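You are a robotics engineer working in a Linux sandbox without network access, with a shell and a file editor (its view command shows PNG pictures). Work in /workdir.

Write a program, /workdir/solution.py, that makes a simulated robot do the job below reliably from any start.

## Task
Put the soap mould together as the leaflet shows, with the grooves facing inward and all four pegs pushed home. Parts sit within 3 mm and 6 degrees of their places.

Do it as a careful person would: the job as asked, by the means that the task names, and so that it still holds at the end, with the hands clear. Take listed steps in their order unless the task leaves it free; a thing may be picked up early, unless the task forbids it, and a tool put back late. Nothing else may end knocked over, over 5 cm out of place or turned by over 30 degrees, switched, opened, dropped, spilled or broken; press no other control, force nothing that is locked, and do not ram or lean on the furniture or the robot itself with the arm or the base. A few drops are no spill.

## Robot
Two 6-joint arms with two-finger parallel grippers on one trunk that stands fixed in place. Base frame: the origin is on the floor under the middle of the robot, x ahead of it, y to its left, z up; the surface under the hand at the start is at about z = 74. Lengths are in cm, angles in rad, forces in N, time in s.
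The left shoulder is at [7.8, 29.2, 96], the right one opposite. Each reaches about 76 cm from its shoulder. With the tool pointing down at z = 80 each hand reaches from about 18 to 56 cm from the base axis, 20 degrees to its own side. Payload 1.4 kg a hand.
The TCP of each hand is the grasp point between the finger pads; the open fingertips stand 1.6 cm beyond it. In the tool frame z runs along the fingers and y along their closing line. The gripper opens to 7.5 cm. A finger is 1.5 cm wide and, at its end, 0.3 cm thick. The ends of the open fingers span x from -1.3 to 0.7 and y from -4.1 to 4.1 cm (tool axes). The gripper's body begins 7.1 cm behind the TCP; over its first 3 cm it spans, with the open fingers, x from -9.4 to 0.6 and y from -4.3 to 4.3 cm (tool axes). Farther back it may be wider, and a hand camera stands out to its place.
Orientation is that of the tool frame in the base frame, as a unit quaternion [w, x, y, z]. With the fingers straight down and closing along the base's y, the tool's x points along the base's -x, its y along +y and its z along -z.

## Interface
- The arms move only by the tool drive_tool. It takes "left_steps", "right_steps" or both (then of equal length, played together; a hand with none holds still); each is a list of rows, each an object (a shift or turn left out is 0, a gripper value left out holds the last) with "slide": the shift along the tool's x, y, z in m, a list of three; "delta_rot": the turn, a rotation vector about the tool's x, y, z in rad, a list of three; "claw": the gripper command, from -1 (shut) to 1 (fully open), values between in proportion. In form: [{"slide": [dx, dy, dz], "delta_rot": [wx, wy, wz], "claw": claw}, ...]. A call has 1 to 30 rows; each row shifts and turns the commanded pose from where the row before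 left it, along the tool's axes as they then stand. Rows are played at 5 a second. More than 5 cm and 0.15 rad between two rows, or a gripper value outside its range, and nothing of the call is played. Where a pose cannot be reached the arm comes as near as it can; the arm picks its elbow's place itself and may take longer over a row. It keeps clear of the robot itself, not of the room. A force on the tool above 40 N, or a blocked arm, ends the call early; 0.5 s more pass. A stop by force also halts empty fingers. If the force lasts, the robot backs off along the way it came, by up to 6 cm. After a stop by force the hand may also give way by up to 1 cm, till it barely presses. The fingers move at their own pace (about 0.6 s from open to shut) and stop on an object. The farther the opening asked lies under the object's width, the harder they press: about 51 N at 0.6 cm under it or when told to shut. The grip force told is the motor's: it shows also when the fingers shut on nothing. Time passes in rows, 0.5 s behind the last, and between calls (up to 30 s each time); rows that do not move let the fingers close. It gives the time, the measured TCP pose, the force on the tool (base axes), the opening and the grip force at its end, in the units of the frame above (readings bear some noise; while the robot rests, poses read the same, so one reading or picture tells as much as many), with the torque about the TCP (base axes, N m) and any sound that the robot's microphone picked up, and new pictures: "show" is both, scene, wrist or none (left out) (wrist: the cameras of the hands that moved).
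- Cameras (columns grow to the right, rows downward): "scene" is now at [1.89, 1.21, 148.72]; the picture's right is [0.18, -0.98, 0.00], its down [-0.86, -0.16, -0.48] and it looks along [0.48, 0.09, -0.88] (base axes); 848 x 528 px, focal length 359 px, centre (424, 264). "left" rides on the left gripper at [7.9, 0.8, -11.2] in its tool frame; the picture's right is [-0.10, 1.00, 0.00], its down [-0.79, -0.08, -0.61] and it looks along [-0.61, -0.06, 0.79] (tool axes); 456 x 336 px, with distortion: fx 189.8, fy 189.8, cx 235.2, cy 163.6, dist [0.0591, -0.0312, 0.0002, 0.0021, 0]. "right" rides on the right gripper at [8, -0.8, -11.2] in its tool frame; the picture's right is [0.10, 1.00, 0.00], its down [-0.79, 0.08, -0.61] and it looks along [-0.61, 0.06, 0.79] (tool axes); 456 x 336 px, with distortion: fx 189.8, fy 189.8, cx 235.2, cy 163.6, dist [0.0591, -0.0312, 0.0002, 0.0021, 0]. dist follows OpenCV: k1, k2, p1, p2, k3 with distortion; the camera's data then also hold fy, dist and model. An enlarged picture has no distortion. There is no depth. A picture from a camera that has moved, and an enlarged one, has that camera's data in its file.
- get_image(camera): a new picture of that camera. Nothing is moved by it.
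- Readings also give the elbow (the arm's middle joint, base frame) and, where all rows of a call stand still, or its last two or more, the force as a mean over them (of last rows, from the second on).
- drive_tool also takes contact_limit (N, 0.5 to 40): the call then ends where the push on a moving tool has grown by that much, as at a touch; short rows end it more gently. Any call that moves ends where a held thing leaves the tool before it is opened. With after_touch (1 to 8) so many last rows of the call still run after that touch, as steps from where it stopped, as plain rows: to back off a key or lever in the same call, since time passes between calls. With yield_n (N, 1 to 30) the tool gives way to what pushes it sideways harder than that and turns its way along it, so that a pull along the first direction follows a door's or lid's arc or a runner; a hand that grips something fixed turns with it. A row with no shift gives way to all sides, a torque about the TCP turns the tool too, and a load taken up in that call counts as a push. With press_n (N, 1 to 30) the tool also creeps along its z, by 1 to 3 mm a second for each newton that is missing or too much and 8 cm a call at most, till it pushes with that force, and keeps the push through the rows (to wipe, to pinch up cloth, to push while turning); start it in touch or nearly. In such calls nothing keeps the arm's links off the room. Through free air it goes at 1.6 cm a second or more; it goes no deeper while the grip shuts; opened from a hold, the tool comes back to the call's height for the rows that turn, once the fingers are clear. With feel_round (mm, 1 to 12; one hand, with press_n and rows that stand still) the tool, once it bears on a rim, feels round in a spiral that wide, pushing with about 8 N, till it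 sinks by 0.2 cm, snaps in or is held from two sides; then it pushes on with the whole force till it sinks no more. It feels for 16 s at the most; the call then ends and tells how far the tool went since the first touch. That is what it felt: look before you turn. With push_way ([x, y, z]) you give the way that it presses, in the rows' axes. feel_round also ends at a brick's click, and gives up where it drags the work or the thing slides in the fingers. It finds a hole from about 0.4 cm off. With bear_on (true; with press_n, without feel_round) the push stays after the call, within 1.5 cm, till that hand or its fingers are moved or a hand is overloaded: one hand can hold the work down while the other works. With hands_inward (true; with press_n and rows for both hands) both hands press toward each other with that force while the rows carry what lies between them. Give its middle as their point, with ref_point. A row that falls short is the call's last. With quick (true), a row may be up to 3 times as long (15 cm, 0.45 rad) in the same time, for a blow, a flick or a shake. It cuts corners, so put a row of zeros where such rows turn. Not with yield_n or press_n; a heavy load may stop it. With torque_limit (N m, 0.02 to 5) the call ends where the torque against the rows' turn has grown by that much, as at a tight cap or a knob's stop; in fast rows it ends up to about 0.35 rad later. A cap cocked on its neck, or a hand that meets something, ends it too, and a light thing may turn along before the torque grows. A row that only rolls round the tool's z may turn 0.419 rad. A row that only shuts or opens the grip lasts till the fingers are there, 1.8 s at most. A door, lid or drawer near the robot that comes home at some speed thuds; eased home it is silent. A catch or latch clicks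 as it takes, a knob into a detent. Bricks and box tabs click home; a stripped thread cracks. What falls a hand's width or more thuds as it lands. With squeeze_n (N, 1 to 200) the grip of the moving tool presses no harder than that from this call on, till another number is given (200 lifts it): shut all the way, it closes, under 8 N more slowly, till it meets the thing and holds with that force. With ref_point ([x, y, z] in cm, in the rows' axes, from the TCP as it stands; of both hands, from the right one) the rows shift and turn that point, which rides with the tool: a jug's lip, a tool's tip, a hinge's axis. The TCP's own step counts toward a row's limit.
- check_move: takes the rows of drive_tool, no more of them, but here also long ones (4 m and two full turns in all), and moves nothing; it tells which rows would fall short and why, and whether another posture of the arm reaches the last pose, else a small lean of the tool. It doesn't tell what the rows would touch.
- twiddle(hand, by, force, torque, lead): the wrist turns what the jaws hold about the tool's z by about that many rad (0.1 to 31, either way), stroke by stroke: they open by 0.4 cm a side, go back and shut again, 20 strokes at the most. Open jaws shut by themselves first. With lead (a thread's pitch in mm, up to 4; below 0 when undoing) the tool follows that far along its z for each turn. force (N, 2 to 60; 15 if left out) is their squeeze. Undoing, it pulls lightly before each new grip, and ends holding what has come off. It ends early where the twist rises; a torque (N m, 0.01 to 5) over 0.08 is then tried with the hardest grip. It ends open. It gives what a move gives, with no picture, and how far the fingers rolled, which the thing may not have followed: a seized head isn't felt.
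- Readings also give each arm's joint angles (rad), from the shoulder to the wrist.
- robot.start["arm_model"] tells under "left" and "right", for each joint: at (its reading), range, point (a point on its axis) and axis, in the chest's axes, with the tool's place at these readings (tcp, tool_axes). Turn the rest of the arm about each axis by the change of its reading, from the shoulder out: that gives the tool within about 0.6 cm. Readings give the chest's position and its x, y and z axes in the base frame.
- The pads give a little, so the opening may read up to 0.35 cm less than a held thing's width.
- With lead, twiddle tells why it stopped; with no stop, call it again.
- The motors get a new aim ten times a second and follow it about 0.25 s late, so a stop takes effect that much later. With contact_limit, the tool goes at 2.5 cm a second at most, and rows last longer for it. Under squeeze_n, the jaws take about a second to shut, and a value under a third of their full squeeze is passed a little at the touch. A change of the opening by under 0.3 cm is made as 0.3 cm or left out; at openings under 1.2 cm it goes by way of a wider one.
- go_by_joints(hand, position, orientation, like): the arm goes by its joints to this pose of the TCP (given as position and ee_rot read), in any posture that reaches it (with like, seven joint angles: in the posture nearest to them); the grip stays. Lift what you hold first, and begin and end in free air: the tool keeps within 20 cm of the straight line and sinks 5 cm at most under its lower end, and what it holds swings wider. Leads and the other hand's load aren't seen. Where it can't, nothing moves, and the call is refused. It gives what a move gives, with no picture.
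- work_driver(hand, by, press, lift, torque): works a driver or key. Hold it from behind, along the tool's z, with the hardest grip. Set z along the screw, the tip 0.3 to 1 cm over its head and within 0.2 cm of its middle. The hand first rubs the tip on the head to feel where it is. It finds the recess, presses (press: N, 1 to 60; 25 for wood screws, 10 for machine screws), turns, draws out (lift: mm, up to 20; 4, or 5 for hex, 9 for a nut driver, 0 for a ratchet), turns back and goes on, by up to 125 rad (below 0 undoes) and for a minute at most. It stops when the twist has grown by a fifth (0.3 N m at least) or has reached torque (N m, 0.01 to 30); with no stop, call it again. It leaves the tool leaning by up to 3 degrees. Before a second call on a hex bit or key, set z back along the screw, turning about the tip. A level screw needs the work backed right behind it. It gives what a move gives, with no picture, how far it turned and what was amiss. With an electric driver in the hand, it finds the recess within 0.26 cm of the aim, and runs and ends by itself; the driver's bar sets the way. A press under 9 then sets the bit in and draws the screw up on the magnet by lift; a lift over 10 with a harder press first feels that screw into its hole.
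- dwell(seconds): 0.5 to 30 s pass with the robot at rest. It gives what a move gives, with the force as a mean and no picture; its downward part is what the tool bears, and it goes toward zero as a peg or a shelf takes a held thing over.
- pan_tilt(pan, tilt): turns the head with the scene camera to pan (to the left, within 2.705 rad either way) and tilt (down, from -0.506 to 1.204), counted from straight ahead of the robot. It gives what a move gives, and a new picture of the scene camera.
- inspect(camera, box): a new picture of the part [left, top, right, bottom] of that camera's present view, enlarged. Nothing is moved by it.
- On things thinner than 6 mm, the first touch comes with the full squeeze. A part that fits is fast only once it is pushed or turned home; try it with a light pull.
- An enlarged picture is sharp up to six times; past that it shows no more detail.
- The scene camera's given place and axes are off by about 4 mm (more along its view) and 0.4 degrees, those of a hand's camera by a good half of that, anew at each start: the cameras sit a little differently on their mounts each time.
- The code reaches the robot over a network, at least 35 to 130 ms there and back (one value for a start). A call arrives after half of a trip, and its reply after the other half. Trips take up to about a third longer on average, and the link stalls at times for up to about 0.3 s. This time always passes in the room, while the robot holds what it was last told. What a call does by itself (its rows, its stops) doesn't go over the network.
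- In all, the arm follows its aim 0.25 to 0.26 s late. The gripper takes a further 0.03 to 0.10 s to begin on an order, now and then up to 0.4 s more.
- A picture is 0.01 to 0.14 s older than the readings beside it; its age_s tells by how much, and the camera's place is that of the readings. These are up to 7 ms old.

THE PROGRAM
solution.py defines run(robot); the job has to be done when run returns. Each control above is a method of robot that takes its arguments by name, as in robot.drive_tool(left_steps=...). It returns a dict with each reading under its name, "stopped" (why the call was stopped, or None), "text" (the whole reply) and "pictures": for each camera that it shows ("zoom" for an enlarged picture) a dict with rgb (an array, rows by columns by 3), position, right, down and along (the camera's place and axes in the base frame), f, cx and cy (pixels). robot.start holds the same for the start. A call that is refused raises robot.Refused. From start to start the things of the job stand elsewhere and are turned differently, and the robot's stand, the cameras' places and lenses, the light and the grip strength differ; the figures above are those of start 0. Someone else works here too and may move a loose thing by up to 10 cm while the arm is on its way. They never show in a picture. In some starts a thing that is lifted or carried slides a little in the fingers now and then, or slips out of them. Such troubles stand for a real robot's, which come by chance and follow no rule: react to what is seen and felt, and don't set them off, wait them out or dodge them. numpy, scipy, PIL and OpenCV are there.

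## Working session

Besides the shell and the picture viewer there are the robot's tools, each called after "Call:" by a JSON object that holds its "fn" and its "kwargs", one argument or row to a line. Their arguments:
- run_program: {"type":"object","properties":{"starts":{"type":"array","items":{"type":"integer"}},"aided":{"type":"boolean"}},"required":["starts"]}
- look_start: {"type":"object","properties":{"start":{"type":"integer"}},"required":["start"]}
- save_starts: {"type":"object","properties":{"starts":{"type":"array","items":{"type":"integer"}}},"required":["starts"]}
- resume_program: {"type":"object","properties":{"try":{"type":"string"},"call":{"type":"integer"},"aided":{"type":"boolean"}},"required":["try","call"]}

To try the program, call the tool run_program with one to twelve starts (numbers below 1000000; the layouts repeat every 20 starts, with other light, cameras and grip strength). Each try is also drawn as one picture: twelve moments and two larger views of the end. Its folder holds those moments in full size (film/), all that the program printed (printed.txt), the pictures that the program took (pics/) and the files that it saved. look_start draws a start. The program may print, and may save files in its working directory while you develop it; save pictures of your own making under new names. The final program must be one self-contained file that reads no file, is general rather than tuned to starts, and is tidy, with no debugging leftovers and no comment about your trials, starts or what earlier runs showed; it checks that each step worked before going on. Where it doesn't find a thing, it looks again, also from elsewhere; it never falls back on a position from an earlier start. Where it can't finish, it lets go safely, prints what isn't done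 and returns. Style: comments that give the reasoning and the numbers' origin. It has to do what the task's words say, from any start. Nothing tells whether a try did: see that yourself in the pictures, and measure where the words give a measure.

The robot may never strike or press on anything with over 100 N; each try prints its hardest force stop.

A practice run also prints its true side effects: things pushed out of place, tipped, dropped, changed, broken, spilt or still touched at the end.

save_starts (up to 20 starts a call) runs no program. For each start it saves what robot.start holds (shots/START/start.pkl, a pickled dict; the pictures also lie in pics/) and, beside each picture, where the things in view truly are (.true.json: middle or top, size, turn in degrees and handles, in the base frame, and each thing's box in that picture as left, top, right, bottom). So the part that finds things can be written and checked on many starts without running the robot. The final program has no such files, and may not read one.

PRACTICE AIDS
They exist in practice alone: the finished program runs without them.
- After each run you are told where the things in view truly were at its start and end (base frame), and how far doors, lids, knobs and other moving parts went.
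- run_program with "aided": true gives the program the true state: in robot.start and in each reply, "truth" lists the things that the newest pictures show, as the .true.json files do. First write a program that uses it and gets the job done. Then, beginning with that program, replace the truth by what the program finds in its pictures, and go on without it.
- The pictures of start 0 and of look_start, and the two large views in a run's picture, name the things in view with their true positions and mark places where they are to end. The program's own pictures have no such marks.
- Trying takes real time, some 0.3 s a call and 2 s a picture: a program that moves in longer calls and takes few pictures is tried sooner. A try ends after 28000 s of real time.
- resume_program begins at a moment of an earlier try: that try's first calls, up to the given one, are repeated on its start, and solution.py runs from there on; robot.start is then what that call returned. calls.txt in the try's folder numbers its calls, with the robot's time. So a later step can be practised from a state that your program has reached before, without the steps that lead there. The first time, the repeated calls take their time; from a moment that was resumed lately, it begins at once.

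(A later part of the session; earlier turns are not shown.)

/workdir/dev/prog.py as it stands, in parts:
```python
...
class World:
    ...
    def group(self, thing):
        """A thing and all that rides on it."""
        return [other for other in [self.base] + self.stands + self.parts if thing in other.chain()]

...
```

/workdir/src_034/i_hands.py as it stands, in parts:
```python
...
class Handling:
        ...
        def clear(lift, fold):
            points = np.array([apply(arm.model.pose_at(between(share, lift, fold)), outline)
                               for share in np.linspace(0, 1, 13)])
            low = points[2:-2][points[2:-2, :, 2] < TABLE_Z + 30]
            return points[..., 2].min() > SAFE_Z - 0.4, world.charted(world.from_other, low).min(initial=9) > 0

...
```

View /workdir/runs/043_start6022/look156.jpg

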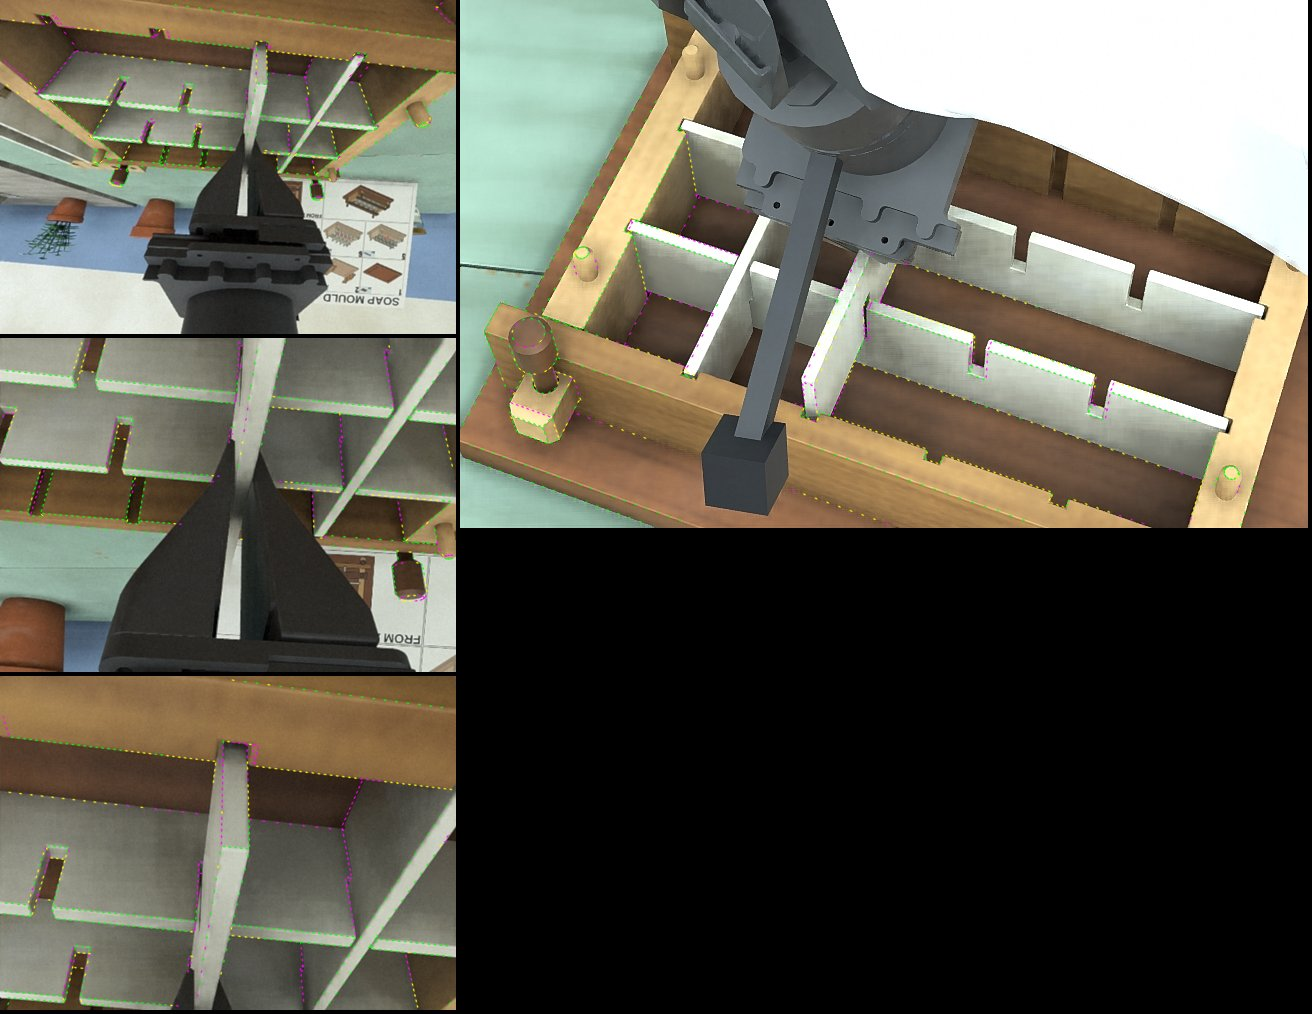

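```bash
cd /workdir && cat > dev/tries.py <<'E'
import glob,re,sys,collections
S=collections.defaultdict(list)
for pat in sys.argv[1:]:
  for f in glob.glob(f'/workdir/runs/{pat}*/log.txt'):
    kind=None; cur={}
    def flush(ok):
        outs=list(cur)
        for o in outs:
            where='rim' if o==max(outs) and o>0 else 'end' if o<0 else 'in'
            if kind: S[kind,where].append(cur[o] if ok or cur[o]<max(cur.values()) else 99)
        cur.clear()
    for l in open(f):
        w=l.split()
        if len(w)<2: continue
        if w[1]=='HOP':
            m=re.match(r'.*HOP (\D+) \d.*-> (\D+) at',l); kind=m.group(1) if m.group(1)==m.group(2) else None
        elif w[1]=='stage': cur[float(w[2])]=int(w[4])
        elif w[1]=='let': flush(True)
        elif w[1]=='TROUBLE': flush(False)
for k in sorted(S): print(k,sorted(collections.Counter(S[k]).items()))
E
python dev/tries.py 02[5-9] 03 04; grep "stage\|TROUBLE\|HOP\|let go\|examined long\|search long" runs/043_start6021/log.txt | awk '/HOP long divider/{f=1} f' | awk '{ if ($2=="stage") printf "%s/%s:%s ", $3,$5,$7; else print "|" substr($0,1,110)}' | cut -c1-330 | head -24
```

```text
('batten', 'end') [(0, 48)]
('batten', 'in') [(0, 47), (1, 1)]
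('batten', 'rim') [(0, 47), (1, 1)]
('end board', 'end') [(0, 129)]
('end board', 'rim') [(0, 114), (1, 11), (2, 1), (3, 2), (4, 1)]
('long divider', 'end') [(0, 58)]
('long divider', 'in') [(0, 290)]
('long divider', 'rim') [(0, 56), (1, 1), (3, 1)]
('peg', 'end') [(0, 182)]
('peg', 'in') [(0, 533), (1, 13)]
('peg', 'rim') [(0, 154), (1, 23), (2, 1), (3, 2), (4, 2), (99, 2)]
('short divider', 'end') [(0, 124), (1, 1), (99, 1)]
('short divider', 'in') [(0, 586), (1, 10), (2, 2), (5, 1), (99, 19)]
('short divider', 'rim') [(0, 125), (1, 8), (2, 1), (3, 2), (99, 5)]
('side board', 'end') [(0, 122), (1, 2)]
('side board', 'rim') [(0, 104), (1, 11), (2, 4), (3, 2), (13, 1), (99, 1)]
|1037 HOP long divider 1 left at 0, heading 0, pitch 10 -> long divider at (0, -3) 4.00 1
4.45/0:4.76 3.59/0:3.67 2.73/0:2.90 1.88/0:2.05 1.02/0:1.31 0.16/0:0.38 -0.33/0:0.11 |1146 let go long divider 1 [-0.04 -0.01  0.06 |-0.4 -0.0 -0.0]
|1146 HOP long divider 2 left at 0, heading 0, pitch 10 -> long divider at (0, 3) 4.00 1
4.45/0:4.59 3.59/0:3.80 2.73/0:2.88 1.88/0:2.08 1.02/0:1.17 0.16/0:0.39 -0.33/0:0.17 |1260 let go long divider 2 [-0.04 -0.01  0.07 |-0.3 -0.2  0.0]
|1286 examined long divider 1 0.42 1215 0.15 [-0.06 -0.02  0.10 |-0.4  0.2 -0.1]
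|1286 examined long divider 2 0.42 1211 0.15 [-0.08 -0.02  0.12 |-0.3  0.2 -0.1]
|1287 HOP short divider 1 right at 0, heading 0, pitch 35 -> short divider at (7, 0) 5.34 1
4.45/0:4.53 3.59/0:3.71 2.73/0:2.83 1.88/0:1.93 1.02/0:1.02 0.16/0:0.28 -0.33/0:0.19 |1392 let go short divider 1 [-0.01 -0.01  0.00 | 0.3 -0.0 -0.1]
|1392 HOP short divider 2 right at 1, heading 0, pitch 20 -> short divider at (2, 0) 4.30 1
4.45/0:5.38 4.45/1:4.43 3.59/0:3.51 2.73/0:3.15 2.73/1:3.12 2.73/2:3.00 1.88/0:2.95 1.88/1:2.97 1.88/2:3.00 1.88/3:2.98 1.88/4:2.85 1.88/5:2.92 1.88/6:2.96 |1682 TROUBLE the short divider 2 does not go into its seat 
|1709 examined long divider 1 0.42 1156 0.27 [-0.06  0.01  0.19 |-0.4  0.4 -0.1]
|1709 examined long divider 2 0.42 1160 1.44 [-0.09 -0.10  0.79 |-0.9  3.0  0.7]
|1709 HOP short divider 2 right at 1, heading 0, pitch 20 -> short divider at (2, 0) 5.21 1
4.45/0:4.33 3.59/0:3.75 2.73/0:2.82 1.88/0:3.01 1.88/1:3.13 1.88/2:3.19 1.88/3:3.07 1.88/4:3.03 1.88/5:3.11 1.88/6:3.09 |1925 TROUBLE the short divider 2 does not go into its seat 
|1953 examined long divider 1 0.42 1157 0.27 [-0.02  0.00  0.19 |-0.4  0.4 -0.1]
|1953 examined long divider 2 0.42 1156 1.24 [-0.05 -0.08  0.71 |-1.1  2.4  0.6]
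0.80/0:0.83 -0.33/0:0.02 |1994 let go short divider 2 [-0.05 -0.02 -0.00 |-0.3  0.0  0.1]
|2007 examined long divider 1 0.42 1157 0.28 [-0.02  0.00  0.20 |-0.4  0.4 -0.1]
|2007 examined long divider 2 0.42 1154 1.25 [-0.06 -0.08  0.71 |-1.1  2.5  0.5]
1.02/0:0.72 0.16/0:0.25 -0.33/0:0.18 |2064 let go long divider 2 [ 0.14 -0.21  0.14 |-0.0  0.6  1.1]
|2080 examined long divider 1 0.43 1148 0.24 [-0.01 -0.01  0.16 |-0.4  0.4 -0.1]
|2080 examined long divider 2 0.41 1151 1.16 [-0.04 -0.06  0.69 |-0.6  2.2  0.5]
0.16/0:0.27 -0.33/0:0.20 |2121 let go long divider 2 [ 0.14 -0.21  0.16 |-0.4  0.5  1.1]
|2137 examined long divider 1 0.43 1149 0.25 [-0.01 -0.00  0.18 |-0.4  0.4 -0.1]
```

```bash
cd /workdir && grep -c "does not go" runs/0[234]*/log.txt | grep -v ":0"; awk '/HOP short divider 2/{f=1} f' runs/043_start6021/log.txt | head -62 | tail -50 | cut -c1-165 | grep -v "^.\{5\}stage"
```

```text
runs/021_start43/log.txt:2
runs/034_start5005/log.txt:2
runs/043_start4016/log.txt:1
runs/043_start6021/log.txt:9
runs/043_start6022/log.txt:4
1434    look 130 r un 4 sup 0.32 0.45 0.30 0.24 low 0.02 hand [-0.01  0.02  0.01 |-0.1 -0.0 -0.0] grasp [-0.00 -0.02  0.03 |-0.0 -0.0 -0.1] 0.36
1438    move r 2 gap 0.40 by [0.00 0.06 -0.71] lag [ 0.02  0.06  0.17 | 0.3 -0.3  0.2] F [-2, 0, 1] 
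1442    look 131 r un 1 sup 0.33 0.42 0.28 0.24 low 0.03 hand [-0.01 -0.03  0.03 | 0.0 -0.0  0.1] grasp [-0.01  0.00 -0.03 |-0.0  0.1 -0.0] 0.34
1452    move r 4 gap 0.40 by [-0.05 -0.01 -1.06] lag [ 0.09 -0.02  0.83 |-0.2 -0.5  0.2] F [-4, 0, 10] 
1458    look 132 r un 0 sup 0.33 0.43 0.26 0.26 low 0.05 hand [-0.04  0.07 -0.16 |-0.1 -0.2  0.1] grasp [ 0.06  0.00 -0.01 | 0.0  0.3  0.0] 0.31
1466    move r 2 gap 0.40 by [-0.04 -0.07 -0.13] lag [ 0.09  0.03  0.35 | 0.2 -0.2 -0.0] F [1, 0, 2] 
1471    move r 4 gap 0.40 by [-0.13 -0.00 -1.29] lag [ 0.08  0.06  0.22 | 0.0 -0.1 -0.1] F [-1, 0, 0] 
1476    look 133 r un 2 sup 0.31 0.39 0.27 0.26 low 0.06 hand [ 0.08 -0.03  0.10 | 0.1  0.4 -0.1] grasp [-0.00  0.01 -0.01 |-0.1  0.1  0.0] 0.30
1486    move r 3 gap 0.40 by [-0.05 -0.04 -0.98] lag [ 0.03  0.04  0.13 | 0.2  0.3 -0.1] F [1, 1, 0] 
1491    look 134 r un 1 sup 0.32 0.38 0.21 0.26 low 0.06 hand [-0.01  0.02  0.05 | 0.1  0.0 -0.1] grasp [ 0.00  0.00 -0.01 |-0.1 -0.2 -0.0] 0.34
1501    move r 4 gap 0.40 by [-0.06 -0.04 -0.95] lag [ 0.02  0.05  0.47 | 0.1  0.2  0.0] F [1, 3, 8] 
1508    look 135 r un 1 sup 0.32 0.37 0.20 0.27 low 0.06 hand [-0.04 -0.01 -0.12 |-0.1  0.1  0.0] grasp [-0.01 -0.01  0.01 |-0.2 -0.2  0.0] 0.34
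1516    move r 2 gap 0.40 by [-0.04 -0.06 0.15] lag [ 0.10  0.08 -0.02 | 0.5 -0.0  0.1] F [-1, 0, -2] 
1521    move r 4 gap 0.40 by [-0.11 -0.06 -0.91] lag [ 0.04  0.05  0.66 | 0.3  0.1  0.1] F [-1, -1, 7] 
1527    look 136 r un 1 sup 0.33 0.38 0.19 0.27 low 0.06 hand [-0.01  0.02 -0.06 | 0.0 -0.0  0.0] grasp [-0.01 -0.01 -0.00 | 0.1  0.1 -0.0] 0.33
1535    move r 2 gap 0.40 by [-0.05 0.03 0.18] lag [ 0.04  0.02  0.06 | 0.1  0.2  0.1] F [-1, -3, -1] 
1539    move r 4 gap 0.40 by [-0.04 0.00 -1.14] lag [ 0.04 -0.02  0.79 | 0.0  0.1  0.1] F [-3, -2, 10] 
1544    look 137 r un 1 sup 0.34 0.33 0.16 0.28 low 0.07 hand [-0.05  0.01 -0.01 | 0.1 -0.1  0.1] grasp [ 0.01 -0.00  0.00 | 0.2 -0.0  0.1] 0.31
1551    move r 2 gap 0.40 by [-0.08 -0.08 -1.31] lag [ 0.07  0.01  1.17 | 0.0 -0.4 -0.3] F [-2, 0, 18] 
1556    look 138 r un 0 sup 0.35 0.36 0.18 0.28 low 0.08 hand [-0.01  0.10 -0.06 |-0.1 -0.4 -0.0] grasp [-0.01 -0.02  0.04 | 0.2  0.2 -0.1] 0.34
1564    move r 4 gap 0.40 by [-0.05 -0.13 0.21] lag [ 0.10  0.17  0.12 |-0.1 -0.3 -0.3] F [-2, -2, 0] 
1570    move r 6 gap 0.40 by [-0.12 -0.14 -1.71] lag [ 0.06  0.07  1.32 |-0.1 -0.6 -0.3] F [-4, 0, 20] 
1575    look 139 r un 1 sup 0.36 0.35 0.19 0.28 low 0.08 hand [ 0.00  0.00 -0.08 |-0.0  0.0  0.1] grasp [-0.01  0.01  0.02 | 0.0 -0.0  0.1] 0.32
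1584    move r 4 gap 0.40 by [-0.05 0.00 0.23] lag [ 0.12  0.09  0.18 |-0.1 -0.1 -0.4] F [0, 0, 0] 
1589    move r 6 gap 0.40 by [-0.13 -0.06 -1.78] lag [ 0.05  0.00  1.37 |-0.3 -0.7 -0.5] F [-4, -1, 20] 
1593    look 140 r un 1 sup 0.35 0.37 0.19 0.29 low 0.09 hand [-0.02 -0.01  0.00 | 0.1  0.0 -0.0] grasp [ 0.00  0.01  0.02 |-0.0 -0.2  0.1] 0.34
1601    move r 4 gap 0.40 by [-0.15 -0.25 0.27] lag [ 0.20  0.26  0.12 | 0.3 -0.4 -0.4] F [0, 1, 3] 
1607    move r 7 gap 0.40 by [-0.21 -0.23 -1.93] lag [ 0.15  0.17  1.51 | 0.2 -0.8 -0.4] F [-5, -2, 22] 
1612    look 141 r un 1 sup 0.36 0.35 0.21 0.28 low 0.08 hand [-0.01  0.02 -0.03 |-0.0 -0.0  0.0] grasp [-0.01  0.00  0.01 | 0.1 -0.1 -0.1] 0.38
1620    move r 4 gap 0.40 by [0.13 -0.09 0.26] lag [ 0.01  0.16  0.16 |-0.0 -0.0 -0.4] F [-3, -2, 0] 
1626    move r 7 gap 0.40 by [-0.02 -0.13 -1.96] lag [-0.04  0.07  1.54 |-0.0 -0.2 -0.4] F [-5, 0, 24] 
1632    look 142 r un 1 sup 0.35 0.35 0.18 0.28 low 0.09 hand [ 0.00  0.01 -0.01 |-0.1  0.1  0.0] grasp [-0.01 -0.01  0.02 | 0.0  0.1 -0.1] 0.35
1641    move r 4 gap 0.40 by [-0.32 0.02 0.14] lag [ 0.23  0.14  0.21 | 0.2 -0.3 -0.3] F [-2, 0, 4] 
1647    move r 7 gap 0.40 by [-0.24 -0.11 -1.87] lag [ 0.20 -0.02  1.48 |-0.2 -0.9 -0.4] F [-5, 0, 23] 
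1652    look 143 r un 1 sup 0.35 0.39 0.22 0.29 low 0.09 hand [-0.03 -0.01  0.01 | 0.1 -0.1 -0.0] grasp [-0.01  0.01  0.01 |-0.0  0.2  0.2] 0.36
1661    move r 4 gap 0.40 by [-0.00 -0.38 0.25] lag [ 0.17  0.32  0.18 | 0.8 -0.4 -0.6] F [0, 3, 4] 
1667    move r 7 gap 0.40 by [-0.19 -0.29 -1.92] lag [ 0.10  0.25  1.52 | 0.4 -0.7 -0.5] F [-5, -2, 21] 
1672    look 144 r un 1 sup 0.35 0.33 0.20 0.28 low 0.09 hand [ 0.03  0.02 -0.00 |-0.1  0.1  0.0] grasp [-0.01  0.01  0.00 | 0.0 -0.5 -0.0] 0.37
```

View /workdir/runs/043_start6021/look137.jpg

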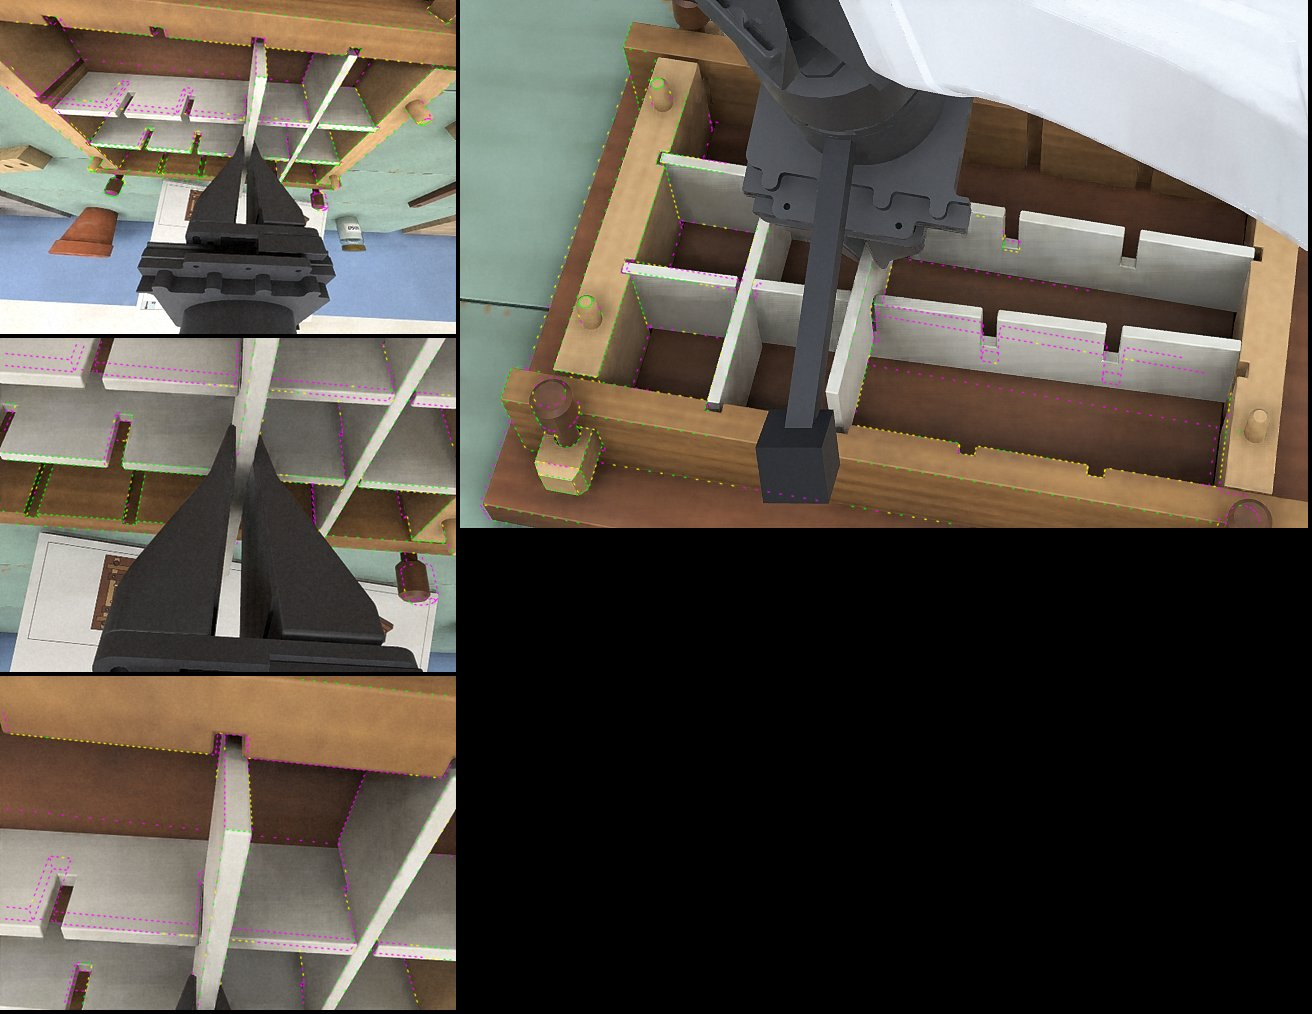

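```bash
cd /workdir && awk '/HOP long divider 2/{f=1} f' runs/043_start6021/log.txt | grep -v "examined\|stage" | sed -n '15,66p' | cut -c1-175
```

```text
1195    look 110 l un 1 sup 0.40 0.28 0.48 low 0.27 hand [-0.03  0.00 -0.03 | 0.1  0.1 -0.1] grasp [-0.05  0.04 -0.10 |-0.1 -0.2  0.0] 0.47
1200    move l 4 gap 0.43 by [-0.12 -0.05 -1.01] lag [-0.07  0.01 -0.05 |-0.3  0.3  0.1] F [0, -1, 0] 
1204    look 111 l un 1 sup 0.38 0.30 0.49 low 0.26 hand [ 0.09  0.06 -0.00 |-0.1 -0.1 -0.2] grasp [-0.01 -0.01 -0.02 |-0.0  0.2 -0.0] 0.45
1210    move l 4 gap 0.43 by [0.01 -0.11 -0.81] lag [-0.04  0.09  0.02 |-0.1  0.2 -0.0] F [0, 1, 0] 
1214    look 112 l un 1 sup 0.39 0.31 0.49 low 0.26 hand [ 0.03  0.01  0.02 |-0.0  0.0 -0.1] grasp [-0.01  0.00 -0.02 | 0.1 -0.2  0.1] 0.47
1222    move l 4 gap 0.43 by [0.02 -0.11 -0.87] lag [-0.06 -0.07  0.00 |-0.0  0.1 -0.0] F [0, 0, 0] 
1226    move l 4 gap 0.43 by [0.06 0.06 -0.86] lag [-0.15 -0.09  0.05 |-0.1 -0.1 -0.1] F [1, -1, 0] 
1229    move l 4 gap 0.43 by [0.15 0.07 -0.91] lag [-0.12 -0.11  0.01 |-0.0 -0.1 -0.1] F [0, 0, 1] 
1233    move l 4 gap 0.43 by [0.11 0.10 -0.87] lag [-0.06 -0.03  0.11 |-0.1 -0.1  0.0] F [-1, 1, 1] 
1237    look 113 l un 4 sup 0.41 0.38 0.49 low 0.28 hand [-0.10 -0.02 -0.00 |-0.1  0.1  0.0] grasp [ 0.03 -0.00  0.01 | 0.2  0.1 -0.0] 0.46
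1241    move l 2 gap 0.43 by [0.09 0.07 -0.60] lag [-0.05  0.02  0.30 | 0.5  0.1  0.1] F [-2, 1, 7] 
1245    look 114 l un 0 sup 0.40 0.37 0.50 low 0.29 hand [-0.03 -0.02 -0.05 |-0.1  0.0  0.1] grasp [-0.00 -0.01  0.00 | 0.0 -0.1  0.1] 0.46
1254    move l 1 gap 0.43 by [0.03 -0.04 0.06] lag [-0.06 -0.01  0.00 | 0.1  0.0 -0.1] F [-2, 2, 0] 
1256    move l 2 open 2.9 gap 2.92 by [0.06 0.01 -0.00] lag [-0.01 -0.06  0.04 | 0.1  0.0  0.1] F [1, -1, 0] 
1258    move l 4 gap 2.92 by [0.06 0.36 3.27] lag [ 0.02 -0.04 -0.16 | 0.2  0.2  0.1] F [0, 0, 0] 
1260    look 115 l un 3 sup 0.41 0.49 low 0.32 hand [ 0.02  0.00  0.09 | 0.3 -0.1  0.1] base [-0.00 -0.00  0.00 |-0.0 -0.0  0.0] 0.64
1260 let go long divider 2 [-0.04 -0.01  0.07 |-0.3 -0.2  0.0]
1260 STATE 512 open ['short divider at (-7, 0)'] 4
1269    move l 31 gap 2.92 by [-23.24 48.97 14.77] lag [ 0.07  0.03  0.01 |-0.0  0.0 -0.4] F [1, 0, -1] 
1286 STATE 524 open ['short divider at (-7, 0)'] 4
1286 STATE 524 open ['short divider at (-7, 0)'] 4
1287 HOP short divider 1 right at 0, heading 0, pitch 35 -> short divider at (7, 0) 5.34 1
1294    move r 17 open 2.9 gap 2.84 by [24.59 14.61 -11.25] lag [ 0.02 -0.07 -0.03 | 0.4  0.1 -0.2] F [-2, 1, 0] 
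1296    look 116 r un 175 sup 0.58 0.63 low 0.40 hand [ 0.08 -0.11  0.03 | 0.2  0.1  0.3] short rack [ 0.02 -0.01  0.00 |-0.0  0.0  0.0] 0.40
1298    move r 3 gap 2.84 by [-0.05 0.12 -5.05] lag [ 0.19 -0.06  0.07 |-0.2 -0.0 -0.0] F [0, -1, 2] 
1301    look 117 r un 5 sup 0.50 0.62 low 0.41 hand [-0.07 -0.02 -0.01 | 0.1 -0.0 -0.1] short rack [-0.00  0.00 -0.00 |-0.0  0.0 -0.0] 0.41
1303    move r 4 gap 2.84 by [0.89 0.20 -2.94] lag [ 0.03  0.08  0.04 |-0.3  0.1  0.2] F [-1, 0, 0] 
1306    look 118 r un 3 sup 0.45 0.60 low 0.41 hand [ 0.02 -0.00 -0.03 |-0.0 -0.0  0.0] short rack [ 0.00  0.01 -0.00 |-0.0  0.0  0.0] 0.41
1308    move r 2 open 0.0 gap 0.40 by [-0.03 -0.08 -0.04] lag [ 0.09  0.11  0.10 |-0.0  0.1  0.2] F [1, 0, 0] 
1311    move r 4 gap 0.40 by [-0.05 -0.02 2.02] lag [-0.02  0.13 -0.06 |-0.1  0.1 -0.0] F [0, 0, -1] 
1322    move r 28 gap 0.40 by [-0.52 55.26 8.87] lag [-0.09  0.30  0.19 | 0.2  0.3  0.1] F [1, 2, 1] 
1327    look 119 r un 62 sup 0.50 0.57 0.50 0.40 low 0.37 hand [-0.02  0.02 -0.11 |-0.3  0.4 -0.3] grasp [ 0.06  0.01 -0.14 | 0.2 -0.3  0.1] 0.40
1331    move r 3 gap 0.40 by [0.17 -0.30 -3.89] lag [-0.05  0.12 -0.08 |-0.1  0.4 -0.0] F [0, 2, 1] 
1336    look 120 r un 4 sup 0.52 0.55 0.43 0.39 low 0.35 hand [ 0.06  0.07 -0.06 | 0.0  0.0 -0.1] grasp [-0.00  0.01  0.01 |-0.2 -0.1 -0.0] 0.41
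1339    move r 2 gap 0.40 by [0.12 -0.21 -0.63] lag [-0.11  0.06 -0.05 |-0.2  0.4  0.3] F [2, 2, 0] 
1344    look 121 r un 1 sup 0.50 0.59 0.47 0.40 low 0.34 hand [ 0.00  0.01 -0.02 |-0.1 -0.1  0.0] grasp [-0.00 -0.04  0.05 | 0.0 -0.0  0.0] 0.42
1348    move r 3 gap 0.40 by [0.15 -0.03 -0.71] lag [-0.04  0.01  0.07 |-0.1  0.1  0.1] F [-2, -4, -1] 
1352    look 122 r un 1 sup 0.50 0.55 0.45 0.39 low 0.35 hand [-0.08 -0.07  0.03 | 0.1  0.1  0.1] grasp [ 0.00  0.05 -0.04 |-0.1  0.1  0.3] 0.43
1356    move r 4 gap 0.40 by [-0.04 0.01 -0.99] lag [ 0.03  0.03  0.16 | 0.1  0.3 -0.2] F [0, 0, -1] 
1360    look 123 r un 1 sup 0.50 0.55 0.46 0.40 low 0.36 hand [ 0.00 -0.02 -0.01 | 0.0 -0.0  0.1] grasp [ 0.00  0.00 -0.01 | 0.0 -0.1 -0.1] 0.46
1364    move r 4 gap 0.40 by [-0.01 0.00 -1.03] lag [ 0.06 -0.00  0.15 | 0.0  0.2 -0.1] F [0, 1, 0] 
1366    move r 4 gap 0.40 by [-0.07 0.02 -1.01] lag [-0.08 -0.01  0.11 |-0.1  0.2 -0.0] F [2, 2, 0] 
1369    move r 4 gap 0.40 by [0.07 0.02 -0.97] lag [-0.00 -0.04  0.06 | 0.0  0.1 -0.1] F [-1, -2, 0] 
1371    move r 4 gap 0.40 by [-0.00 0.06 -0.91] lag [-0.04  0.04  0.17 | 0.0  0.1 -0.1] F [1, 2, 0] 
1374    move r 2 gap 0.40 by [0.03 -0.03 -0.66] lag [ 0.04 -0.01  0.49 |-0.1 -0.1 -0.2] F [0, -3, 5] 
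1379    look 124 r un 4 sup 0.48 0.49 0.49 0.40 low 0.29 hand [ 0.04  0.02 -0.09 | 0.1 -0.1  0.1] grasp [ 0.00 -0.01  0.00 |-0.1  0.1  0.0] 0.54
1385    move r 1 gap 0.43 by [0.00 -0.04 -0.12] lag [ 0.18  0.14  0.24 | 0.1 -0.2 -0.2] F [-2, -3, -2] 
1388    move r 2 open 2.9 gap 2.92 by [-0.18 -0.14 -0.24] lag [ 0.12  0.15  0.16 | 0.1 -0.3 -0.1] F [1, 1, 1] 
1390    move r 4 gap 2.92 by [-1.15 -0.03 2.76] lag [ 0.03  0.01 -0.19 |-0.3  0.5  0.3] F [0, 0, 0] 
1392    look 125 r un 4 sup 0.30 0.43 low 0.10 hand [ 0.01 -0.09  0.37 |-0.2 -0.2 -0.2] base [ 0.22 -0.21  0.00 |-0.0  0.0 -0.1] 0.63
1392 let go short divider 1 [-0.01 -0.01  0.00 | 0.3 -0.0 -0.1]
1392 STATE 574 open ['short divider at (-7, 0)'] 3
```

```bash
cd /workdir && python -c "
import cv2,numpy as np
ims=[cv2.imread(f'runs/043_start6021/look{k}.jpg') for k in (124,125,130)]
o=[np.hstack([np.pad(i[:336,:458],((0,192),(0,0),(0,0))),i[:528,460:1308]]) for i in ims]
cv2.imwrite('tmp/a.png',np.vstack(o))
"
```

```text
(no output)
```

View /workdir/tmp/a.png

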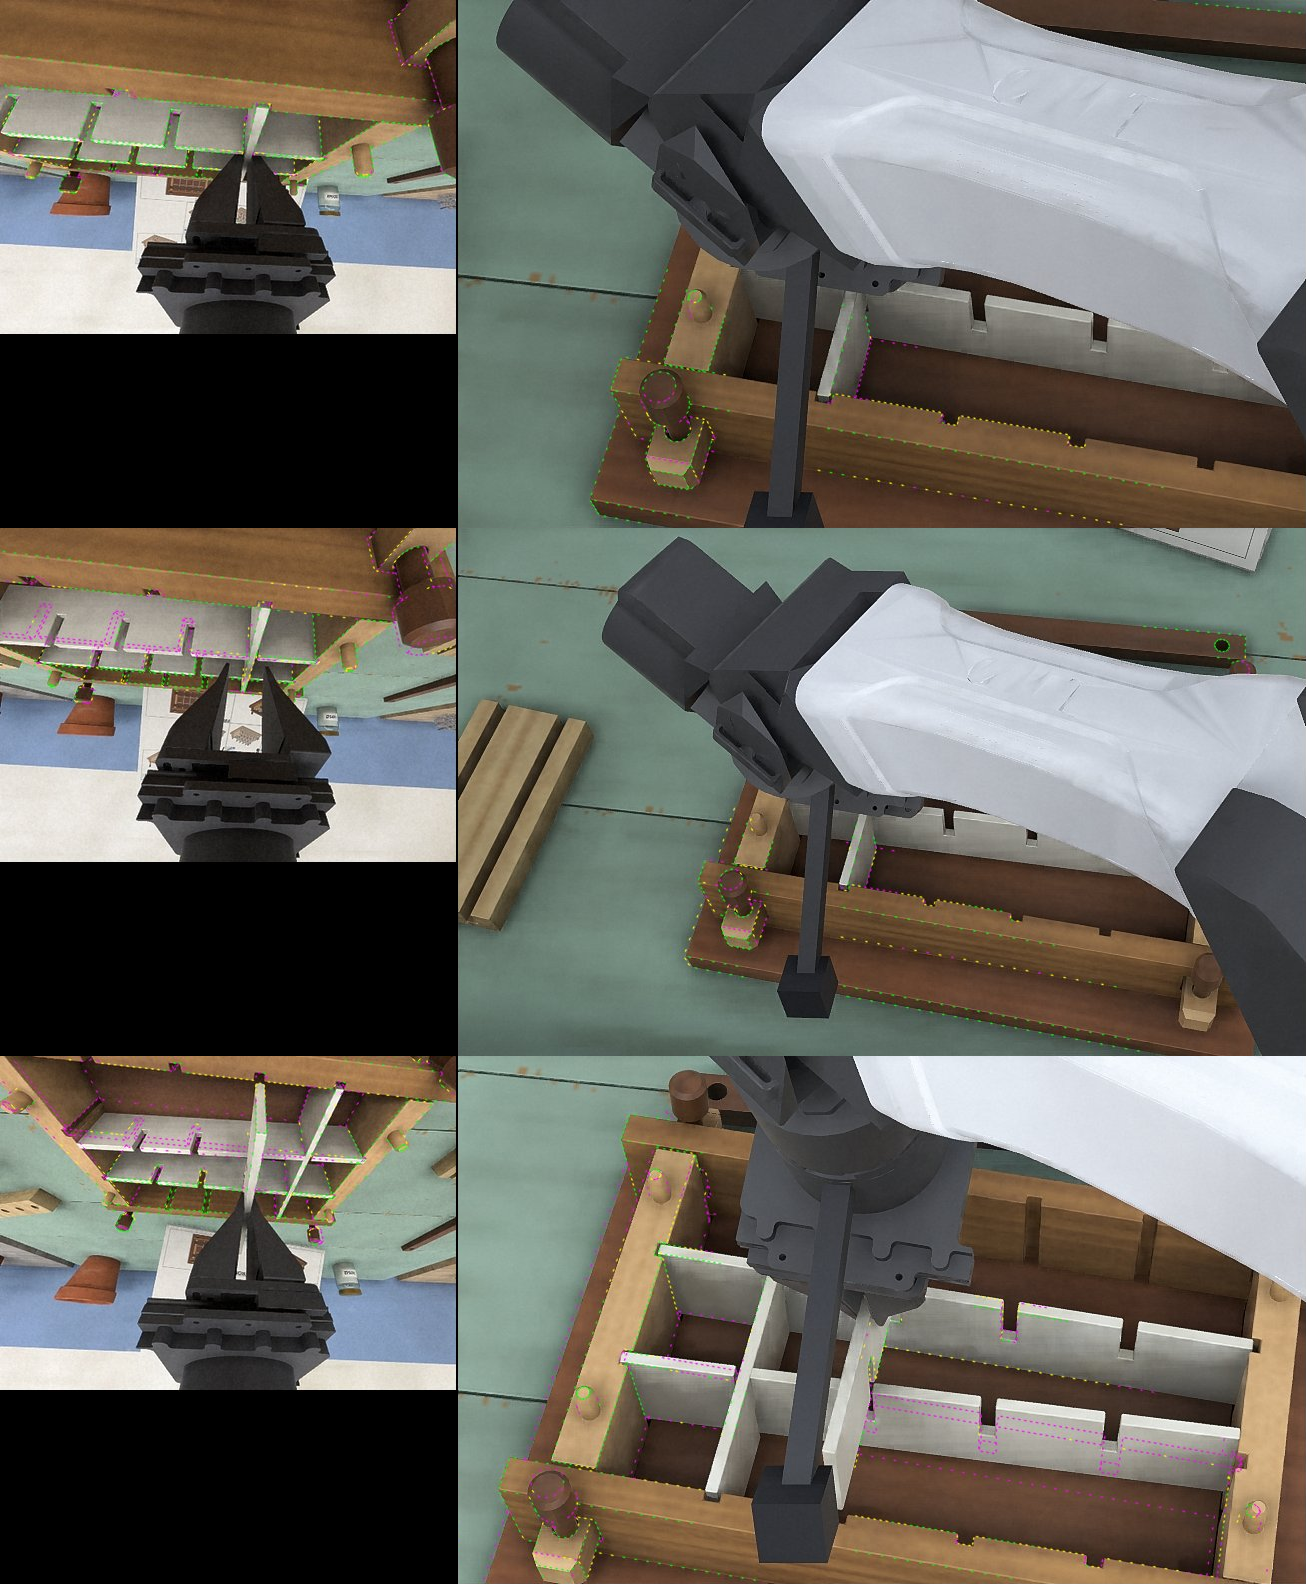

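```bash
cd /workdir && wc -l src/*.py && cat src/j_job.py
```

```text
   162 src/a_geom.py
   171 src/b_shape.py
   104 src/c_parts.py
   283 src/d_fit.py
   134 src/e_survey.py
   193 src/f_arm.py
   460 src/g_world.py
   430 src/h_plan.py
   437 src/i_hands.py
   235 src/j_job.py
  2609 total
# ---------------------------------------------------------------------------
# The job: the leaflet's steps in their order, and what to do when one fails.
# ---------------------------------------------------------------------------

class Job:
    PATIENCE = 8            # troubles put up with over any one part before the job is given up
    BASE_X = 38, 43.5       # with its middle this far ahead, both side boards are in easy reach
    AWKWARD = 12.5          # a batten's route that costs more is worth a pull

    def __init__(self, robot):
        self.robot, self.world = robot, World(robot)
        self.hands = Handling(self.world)
        self.surveyed = self.arranged = False
        self.pulls, self.presses, self.fetches = (collections.Counter() for _ in range(3))
        self.busy_with, self.proud = None, []

    def open_seats(self):
        """The empty seats of the first step that is not finished."""
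        empty = ([seat for seat in step if seat.part is None] for step in self.world.steps)
        return next((seats for seats in empty if seats), [])

    def run(self):
        troubles = collections.Counter()
        while max(troubles.values(), default=0) <= self.PATIENCE:
            try:
                if self.advance():
                    break
            except Exception as trouble:
                # Whatever went wrong, the way on is to look at the table afresh.
                print("Trouble:", trouble)
                log("TROUBLE", trouble, "" if isinstance(trouble, Trouble) else _tb.format_exc())
                troubles[len(self.world.group(self.world.base))] += 1
                self.surveyed = False
        self.finish()

    def wanted(self, arm):
        """Whether to go on with the arm's load: its turn has come, and the grip on it has not failed twice."""
        return any(seat.kind == arm.load.kind for seat in self.open_seats()) and arm.load.mishaps[arm, arm.grip.name] < 2

    def advance(self):
        """Do the next thing. Returns whether the mould is finished."""
        world, hands = self.world, self.hands
        log(self)
        strangers = [arm for arm in world.arms if not arm.acquainted]
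        carrier = next((arm for arm in world.arms if arm.load is not None), None)
        to_press = [part for part in self.proud if self.presses[part] < 2]
        if not self.surveyed:
            self.take_stock()
        elif strangers:
            hands.get_acquainted(strangers[0])
        elif carrier and not self.wanted(carrier):
            self.set_down(carrier)
        elif not carrier and to_press:
            self.press_home(to_press[0])
        elif not carrier and not self.arranged:
            self.arranged = not self.arrange()
        elif self.open_seats():
            seats = self.open_seats()
            self.next_hop()
            # Each step of the leaflet is checked before the next one covers it.
            self.surveyed &= any(seat.part is None for seat in seats)
            hands.wary = True
        else:
            return True
        return False

    def take_stock(self):
        """Get the hands out of the way and see where everything is."""
        world, hands = self.world, self.hands
        for arm in world.arms:
            if arm.lost_load:
                world.lose(arm.load)
                arm.load = None
            if arm.load is None and arm not in hands.parked and arm.gap < 2:
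                arm.set_opening(2)
            hands.park(arm)
        if world.head is None:
            world.turn_head()
        world.survey()
        hands.wary = False
        if not world.base.found:
            hands.look_round()
        if not world.base.found:
            raise Trouble("the base does not show")
        self.proud = world.examine()
        self.surveyed, self.arranged = True, False

    # -- bringing things within reach -----------------------------------------

    def batten_cost(self, batten):
        routes = [Planner(self.world, batten, seat, built=True).route(relays=False)
                  for seat in self.world.steps[-1] if seat.part is None]
        return min([route[0].cost for route in routes if route], default=99)

    def pull_batten(self, batten):
        """Pull a batten to where it is easier to take. Returns whether there was such a pull."""
        here, rated = batten.pose, []
        for pull in pulls_for(self.world, batten, 9) if self.pulls[batten] < 3 else []:
            # The outcome is not certain, so it is rated a centimetre early too.
            costs = []
            for place in [pull.outcome(pull.distance - early) for early in (0, 1)]:
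                batten.pose = place
                costs.append(self.batten_cost(batten))
            batten.pose = here
            rated.append((np.mean(costs) + pull.pitch * 3 - pull.distance / 10 + abs(pull.roll), pull))
        if rated:
            pull = min(rated, key=lambda found: found[0])[1]
            log("PULL", batten.name, pull.arm.side, pull.along, pull.pitch / DEG, "roll", pull.roll, pull.distance, min(r[0] for r in rated))
            self.pulls[batten] += 1
            self.surveyed = self.hands.pull(pull)
        return bool(rated)

    def arrange(self):
        """Pull the base or a batten nearer, best before the mould is in the way. Returns whether one was pulled."""
        world = self.world
        awkward = [part for part in world.of_kind("batten") if part in world.loose() and part.found and not part.fallen
                   and self.pulls[part] < 3 and self.batten_cost(part) > self.AWKWARD]
        ahead = world.base.pose[0, 3]
        bare = len(world.group(world.base)) == 1
        if bare and self.pulls[world.base] < 2 and (ahead > self.BASE_X[1] or awkward and not self.pulls):
            pull = max(pulls_for(world, world.base, min(ahead - self.BASE_X[0], 8)), default=None,
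                       key=lambda pull: pull.distance - pull.pitch)
            if pull is not None:
                log("PULL base", pull.arm.side, pull.pitch / DEG, pull.distance)
                self.pulls[world.base] += 1
                self.surveyed = self.hands.pull(pull)
                return True
        return any(self.pull_batten(batten) for batten in awkward)

    # -- mounting -------------------------------------------------------------

    @staticmethod
    @contextlib.contextmanager
    def trying(hop):
        """A grip counts against itself until it has worked, so that a failed plan is not made again and again."""
        hop.part.mishaps[hop.arm, hop.grip.name] += 1
        yield
        hop.part.mishaps[hop.arm, hop.grip.name] -= 1

    def best_route(self, parts, seats, margin):
        """The seat that is hardest to serve comes first, while the others are still free to set a part down in."""
        best = [min(filter(None, (Planner(self.world, part, seat, margin).route() for part in parts)),
                    key=lambda route: route[0].cost, default=None) for seat in seats]
        return max(filter(None, best), key=lambda route: route[0].cost, default=None)

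    def next_hop(self):
        world, seats = self.world, self.open_seats()
        held = [arm.load for arm in world.arms if arm.load is not None]
        if self.busy_with is not None and self.busy_with[1].part is None and self.busy_with[0] in world.things():
            parts, seats = [self.busy_with[0]], [self.busy_with[1]]
        else:
            parts = held or [part for part in world.of_kind(seats[0].kind)
                             if part in world.things() and part.parent is not world.base]
        route = self.best_route(parts, seats, 0.4) or self.best_route(parts, seats, 0.15)
        if route is None:
            self.busy_with = None
            if any(self.stand_up(part, seats[0]) for part in parts if part.fallen):
                return
            if held:
                return self.set_down(world.holder(held[0]))
            if any(self.fetch(part) if part.fallen else part.kind == "batten" and self.pull_batten(part) for part in parts):
                return
            self.hands.look_round()
            raise Trouble(f"no {seats[0].kind} can be brought to its place")
        hop = route[0]
        log("HOP", hop.part.name, hop.arm.side, hop.grip.name, "->", hop.seat.name, hop.cost, len(route))
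        self.busy_with = hop.part, route[-1].seat
        with self.trying(hop):
            if not held:
                self.hands.take(hop)
            home = self.hands.put(hop)
        if not home and hop.seat.parent is world.base:
            self.press_home(hop.part)

    def stand_up(self, part, seat):
        """Get a part that has fallen over into a hand, upright. Returns whether there was a way."""
        plans = (Handover(self.world, part, seat, margin) for margin in (0.3, 0.1, -0.1))
        plan = next((plan for plan in plans if plan.plan()), None)
        if plan is not None:
            log("HANDOVER", part.name, plan.margin, plan.give.arm.side, plan.give.grip.name, "->", plan.take.grip.name, plan.take.start / DEG, plan.take.cost, plan.place[:3, 3], yaw_of(plan.place) / DEG, tilt_of(plan.place) / DEG)
            with self.trying(plan.give), self.trying(plan.take):
                self.hands.hand_over(plan)
            part.fallen = False
        return plan is not None

    def fetch(self, part):
        """Pick up a part that lies awkwardly, if only to lay it down in a better place. Returns whether there was a way."""
        hop = any_pick(self.world, part) if self.fetches[part] < 4 else None
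        if hop is not None:
            log("FETCH", part.name, hop.arm.side, hop.grip.name, hop.grip.point, hop.grip.attitude[2], hop.cost)
            self.fetches[part] += 1
            with self.trying(hop):
                self.hands.take(hop)
        return hop is not None

    def press_home(self, part):
        route = Planner(self.world, part, part.seat).route(relays=False)
        self.presses[part] += 1
        log("PRESS", part.name, len(route))
        if route:
            self.surveyed = False
            self.hands.press_home(route[0]._replace(turn=route[0].start))

    # -- ending ---------------------------------------------------------------

    def set_down(self, arm):
        """Stand the arm's load somewhere safe, or else lay it on the bare table."""
        part = arm.load
        seats = [seat for seat in spare_seats(self.world, part) if seat.parent is not self.world.base]
        routes = (Planner(self.world, part, seat).route(relays=False) for seat in seats * (not arm.grip.flat))
        route = min(itertools.islice(filter(None, routes), 10), key=lambda route: route[0].cost, default=None)
        log("SET DOWN", part.name, route and route[0].seat.name)
        self.surveyed = False
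        if route and part.mishaps[arm, arm.grip.name] < 4:
            part.mishaps[arm, arm.grip.name] += 1
            self.hands.put(route[0])
        else:
            self.hands.lay_down(arm)

    def finish(self):
        """Let go, get the hands clear and say what is left undone."""
        for arm in self.world.arms:
            for step in (self.set_down, self.hands.lay_down):
                    if arm.load is not None and not arm.lost_load:
                        step(arm)
                self.hands.park(arm)
        undone = [seat.name for seat in sum(self.world.steps, []) if seat.part is None or seat.part in self.proud]
        if undone or not self.surveyed:
            print("Not done:", ", ".join(undone) or "the last check of the mould")


def run(robot):
    Job(robot).run()
```

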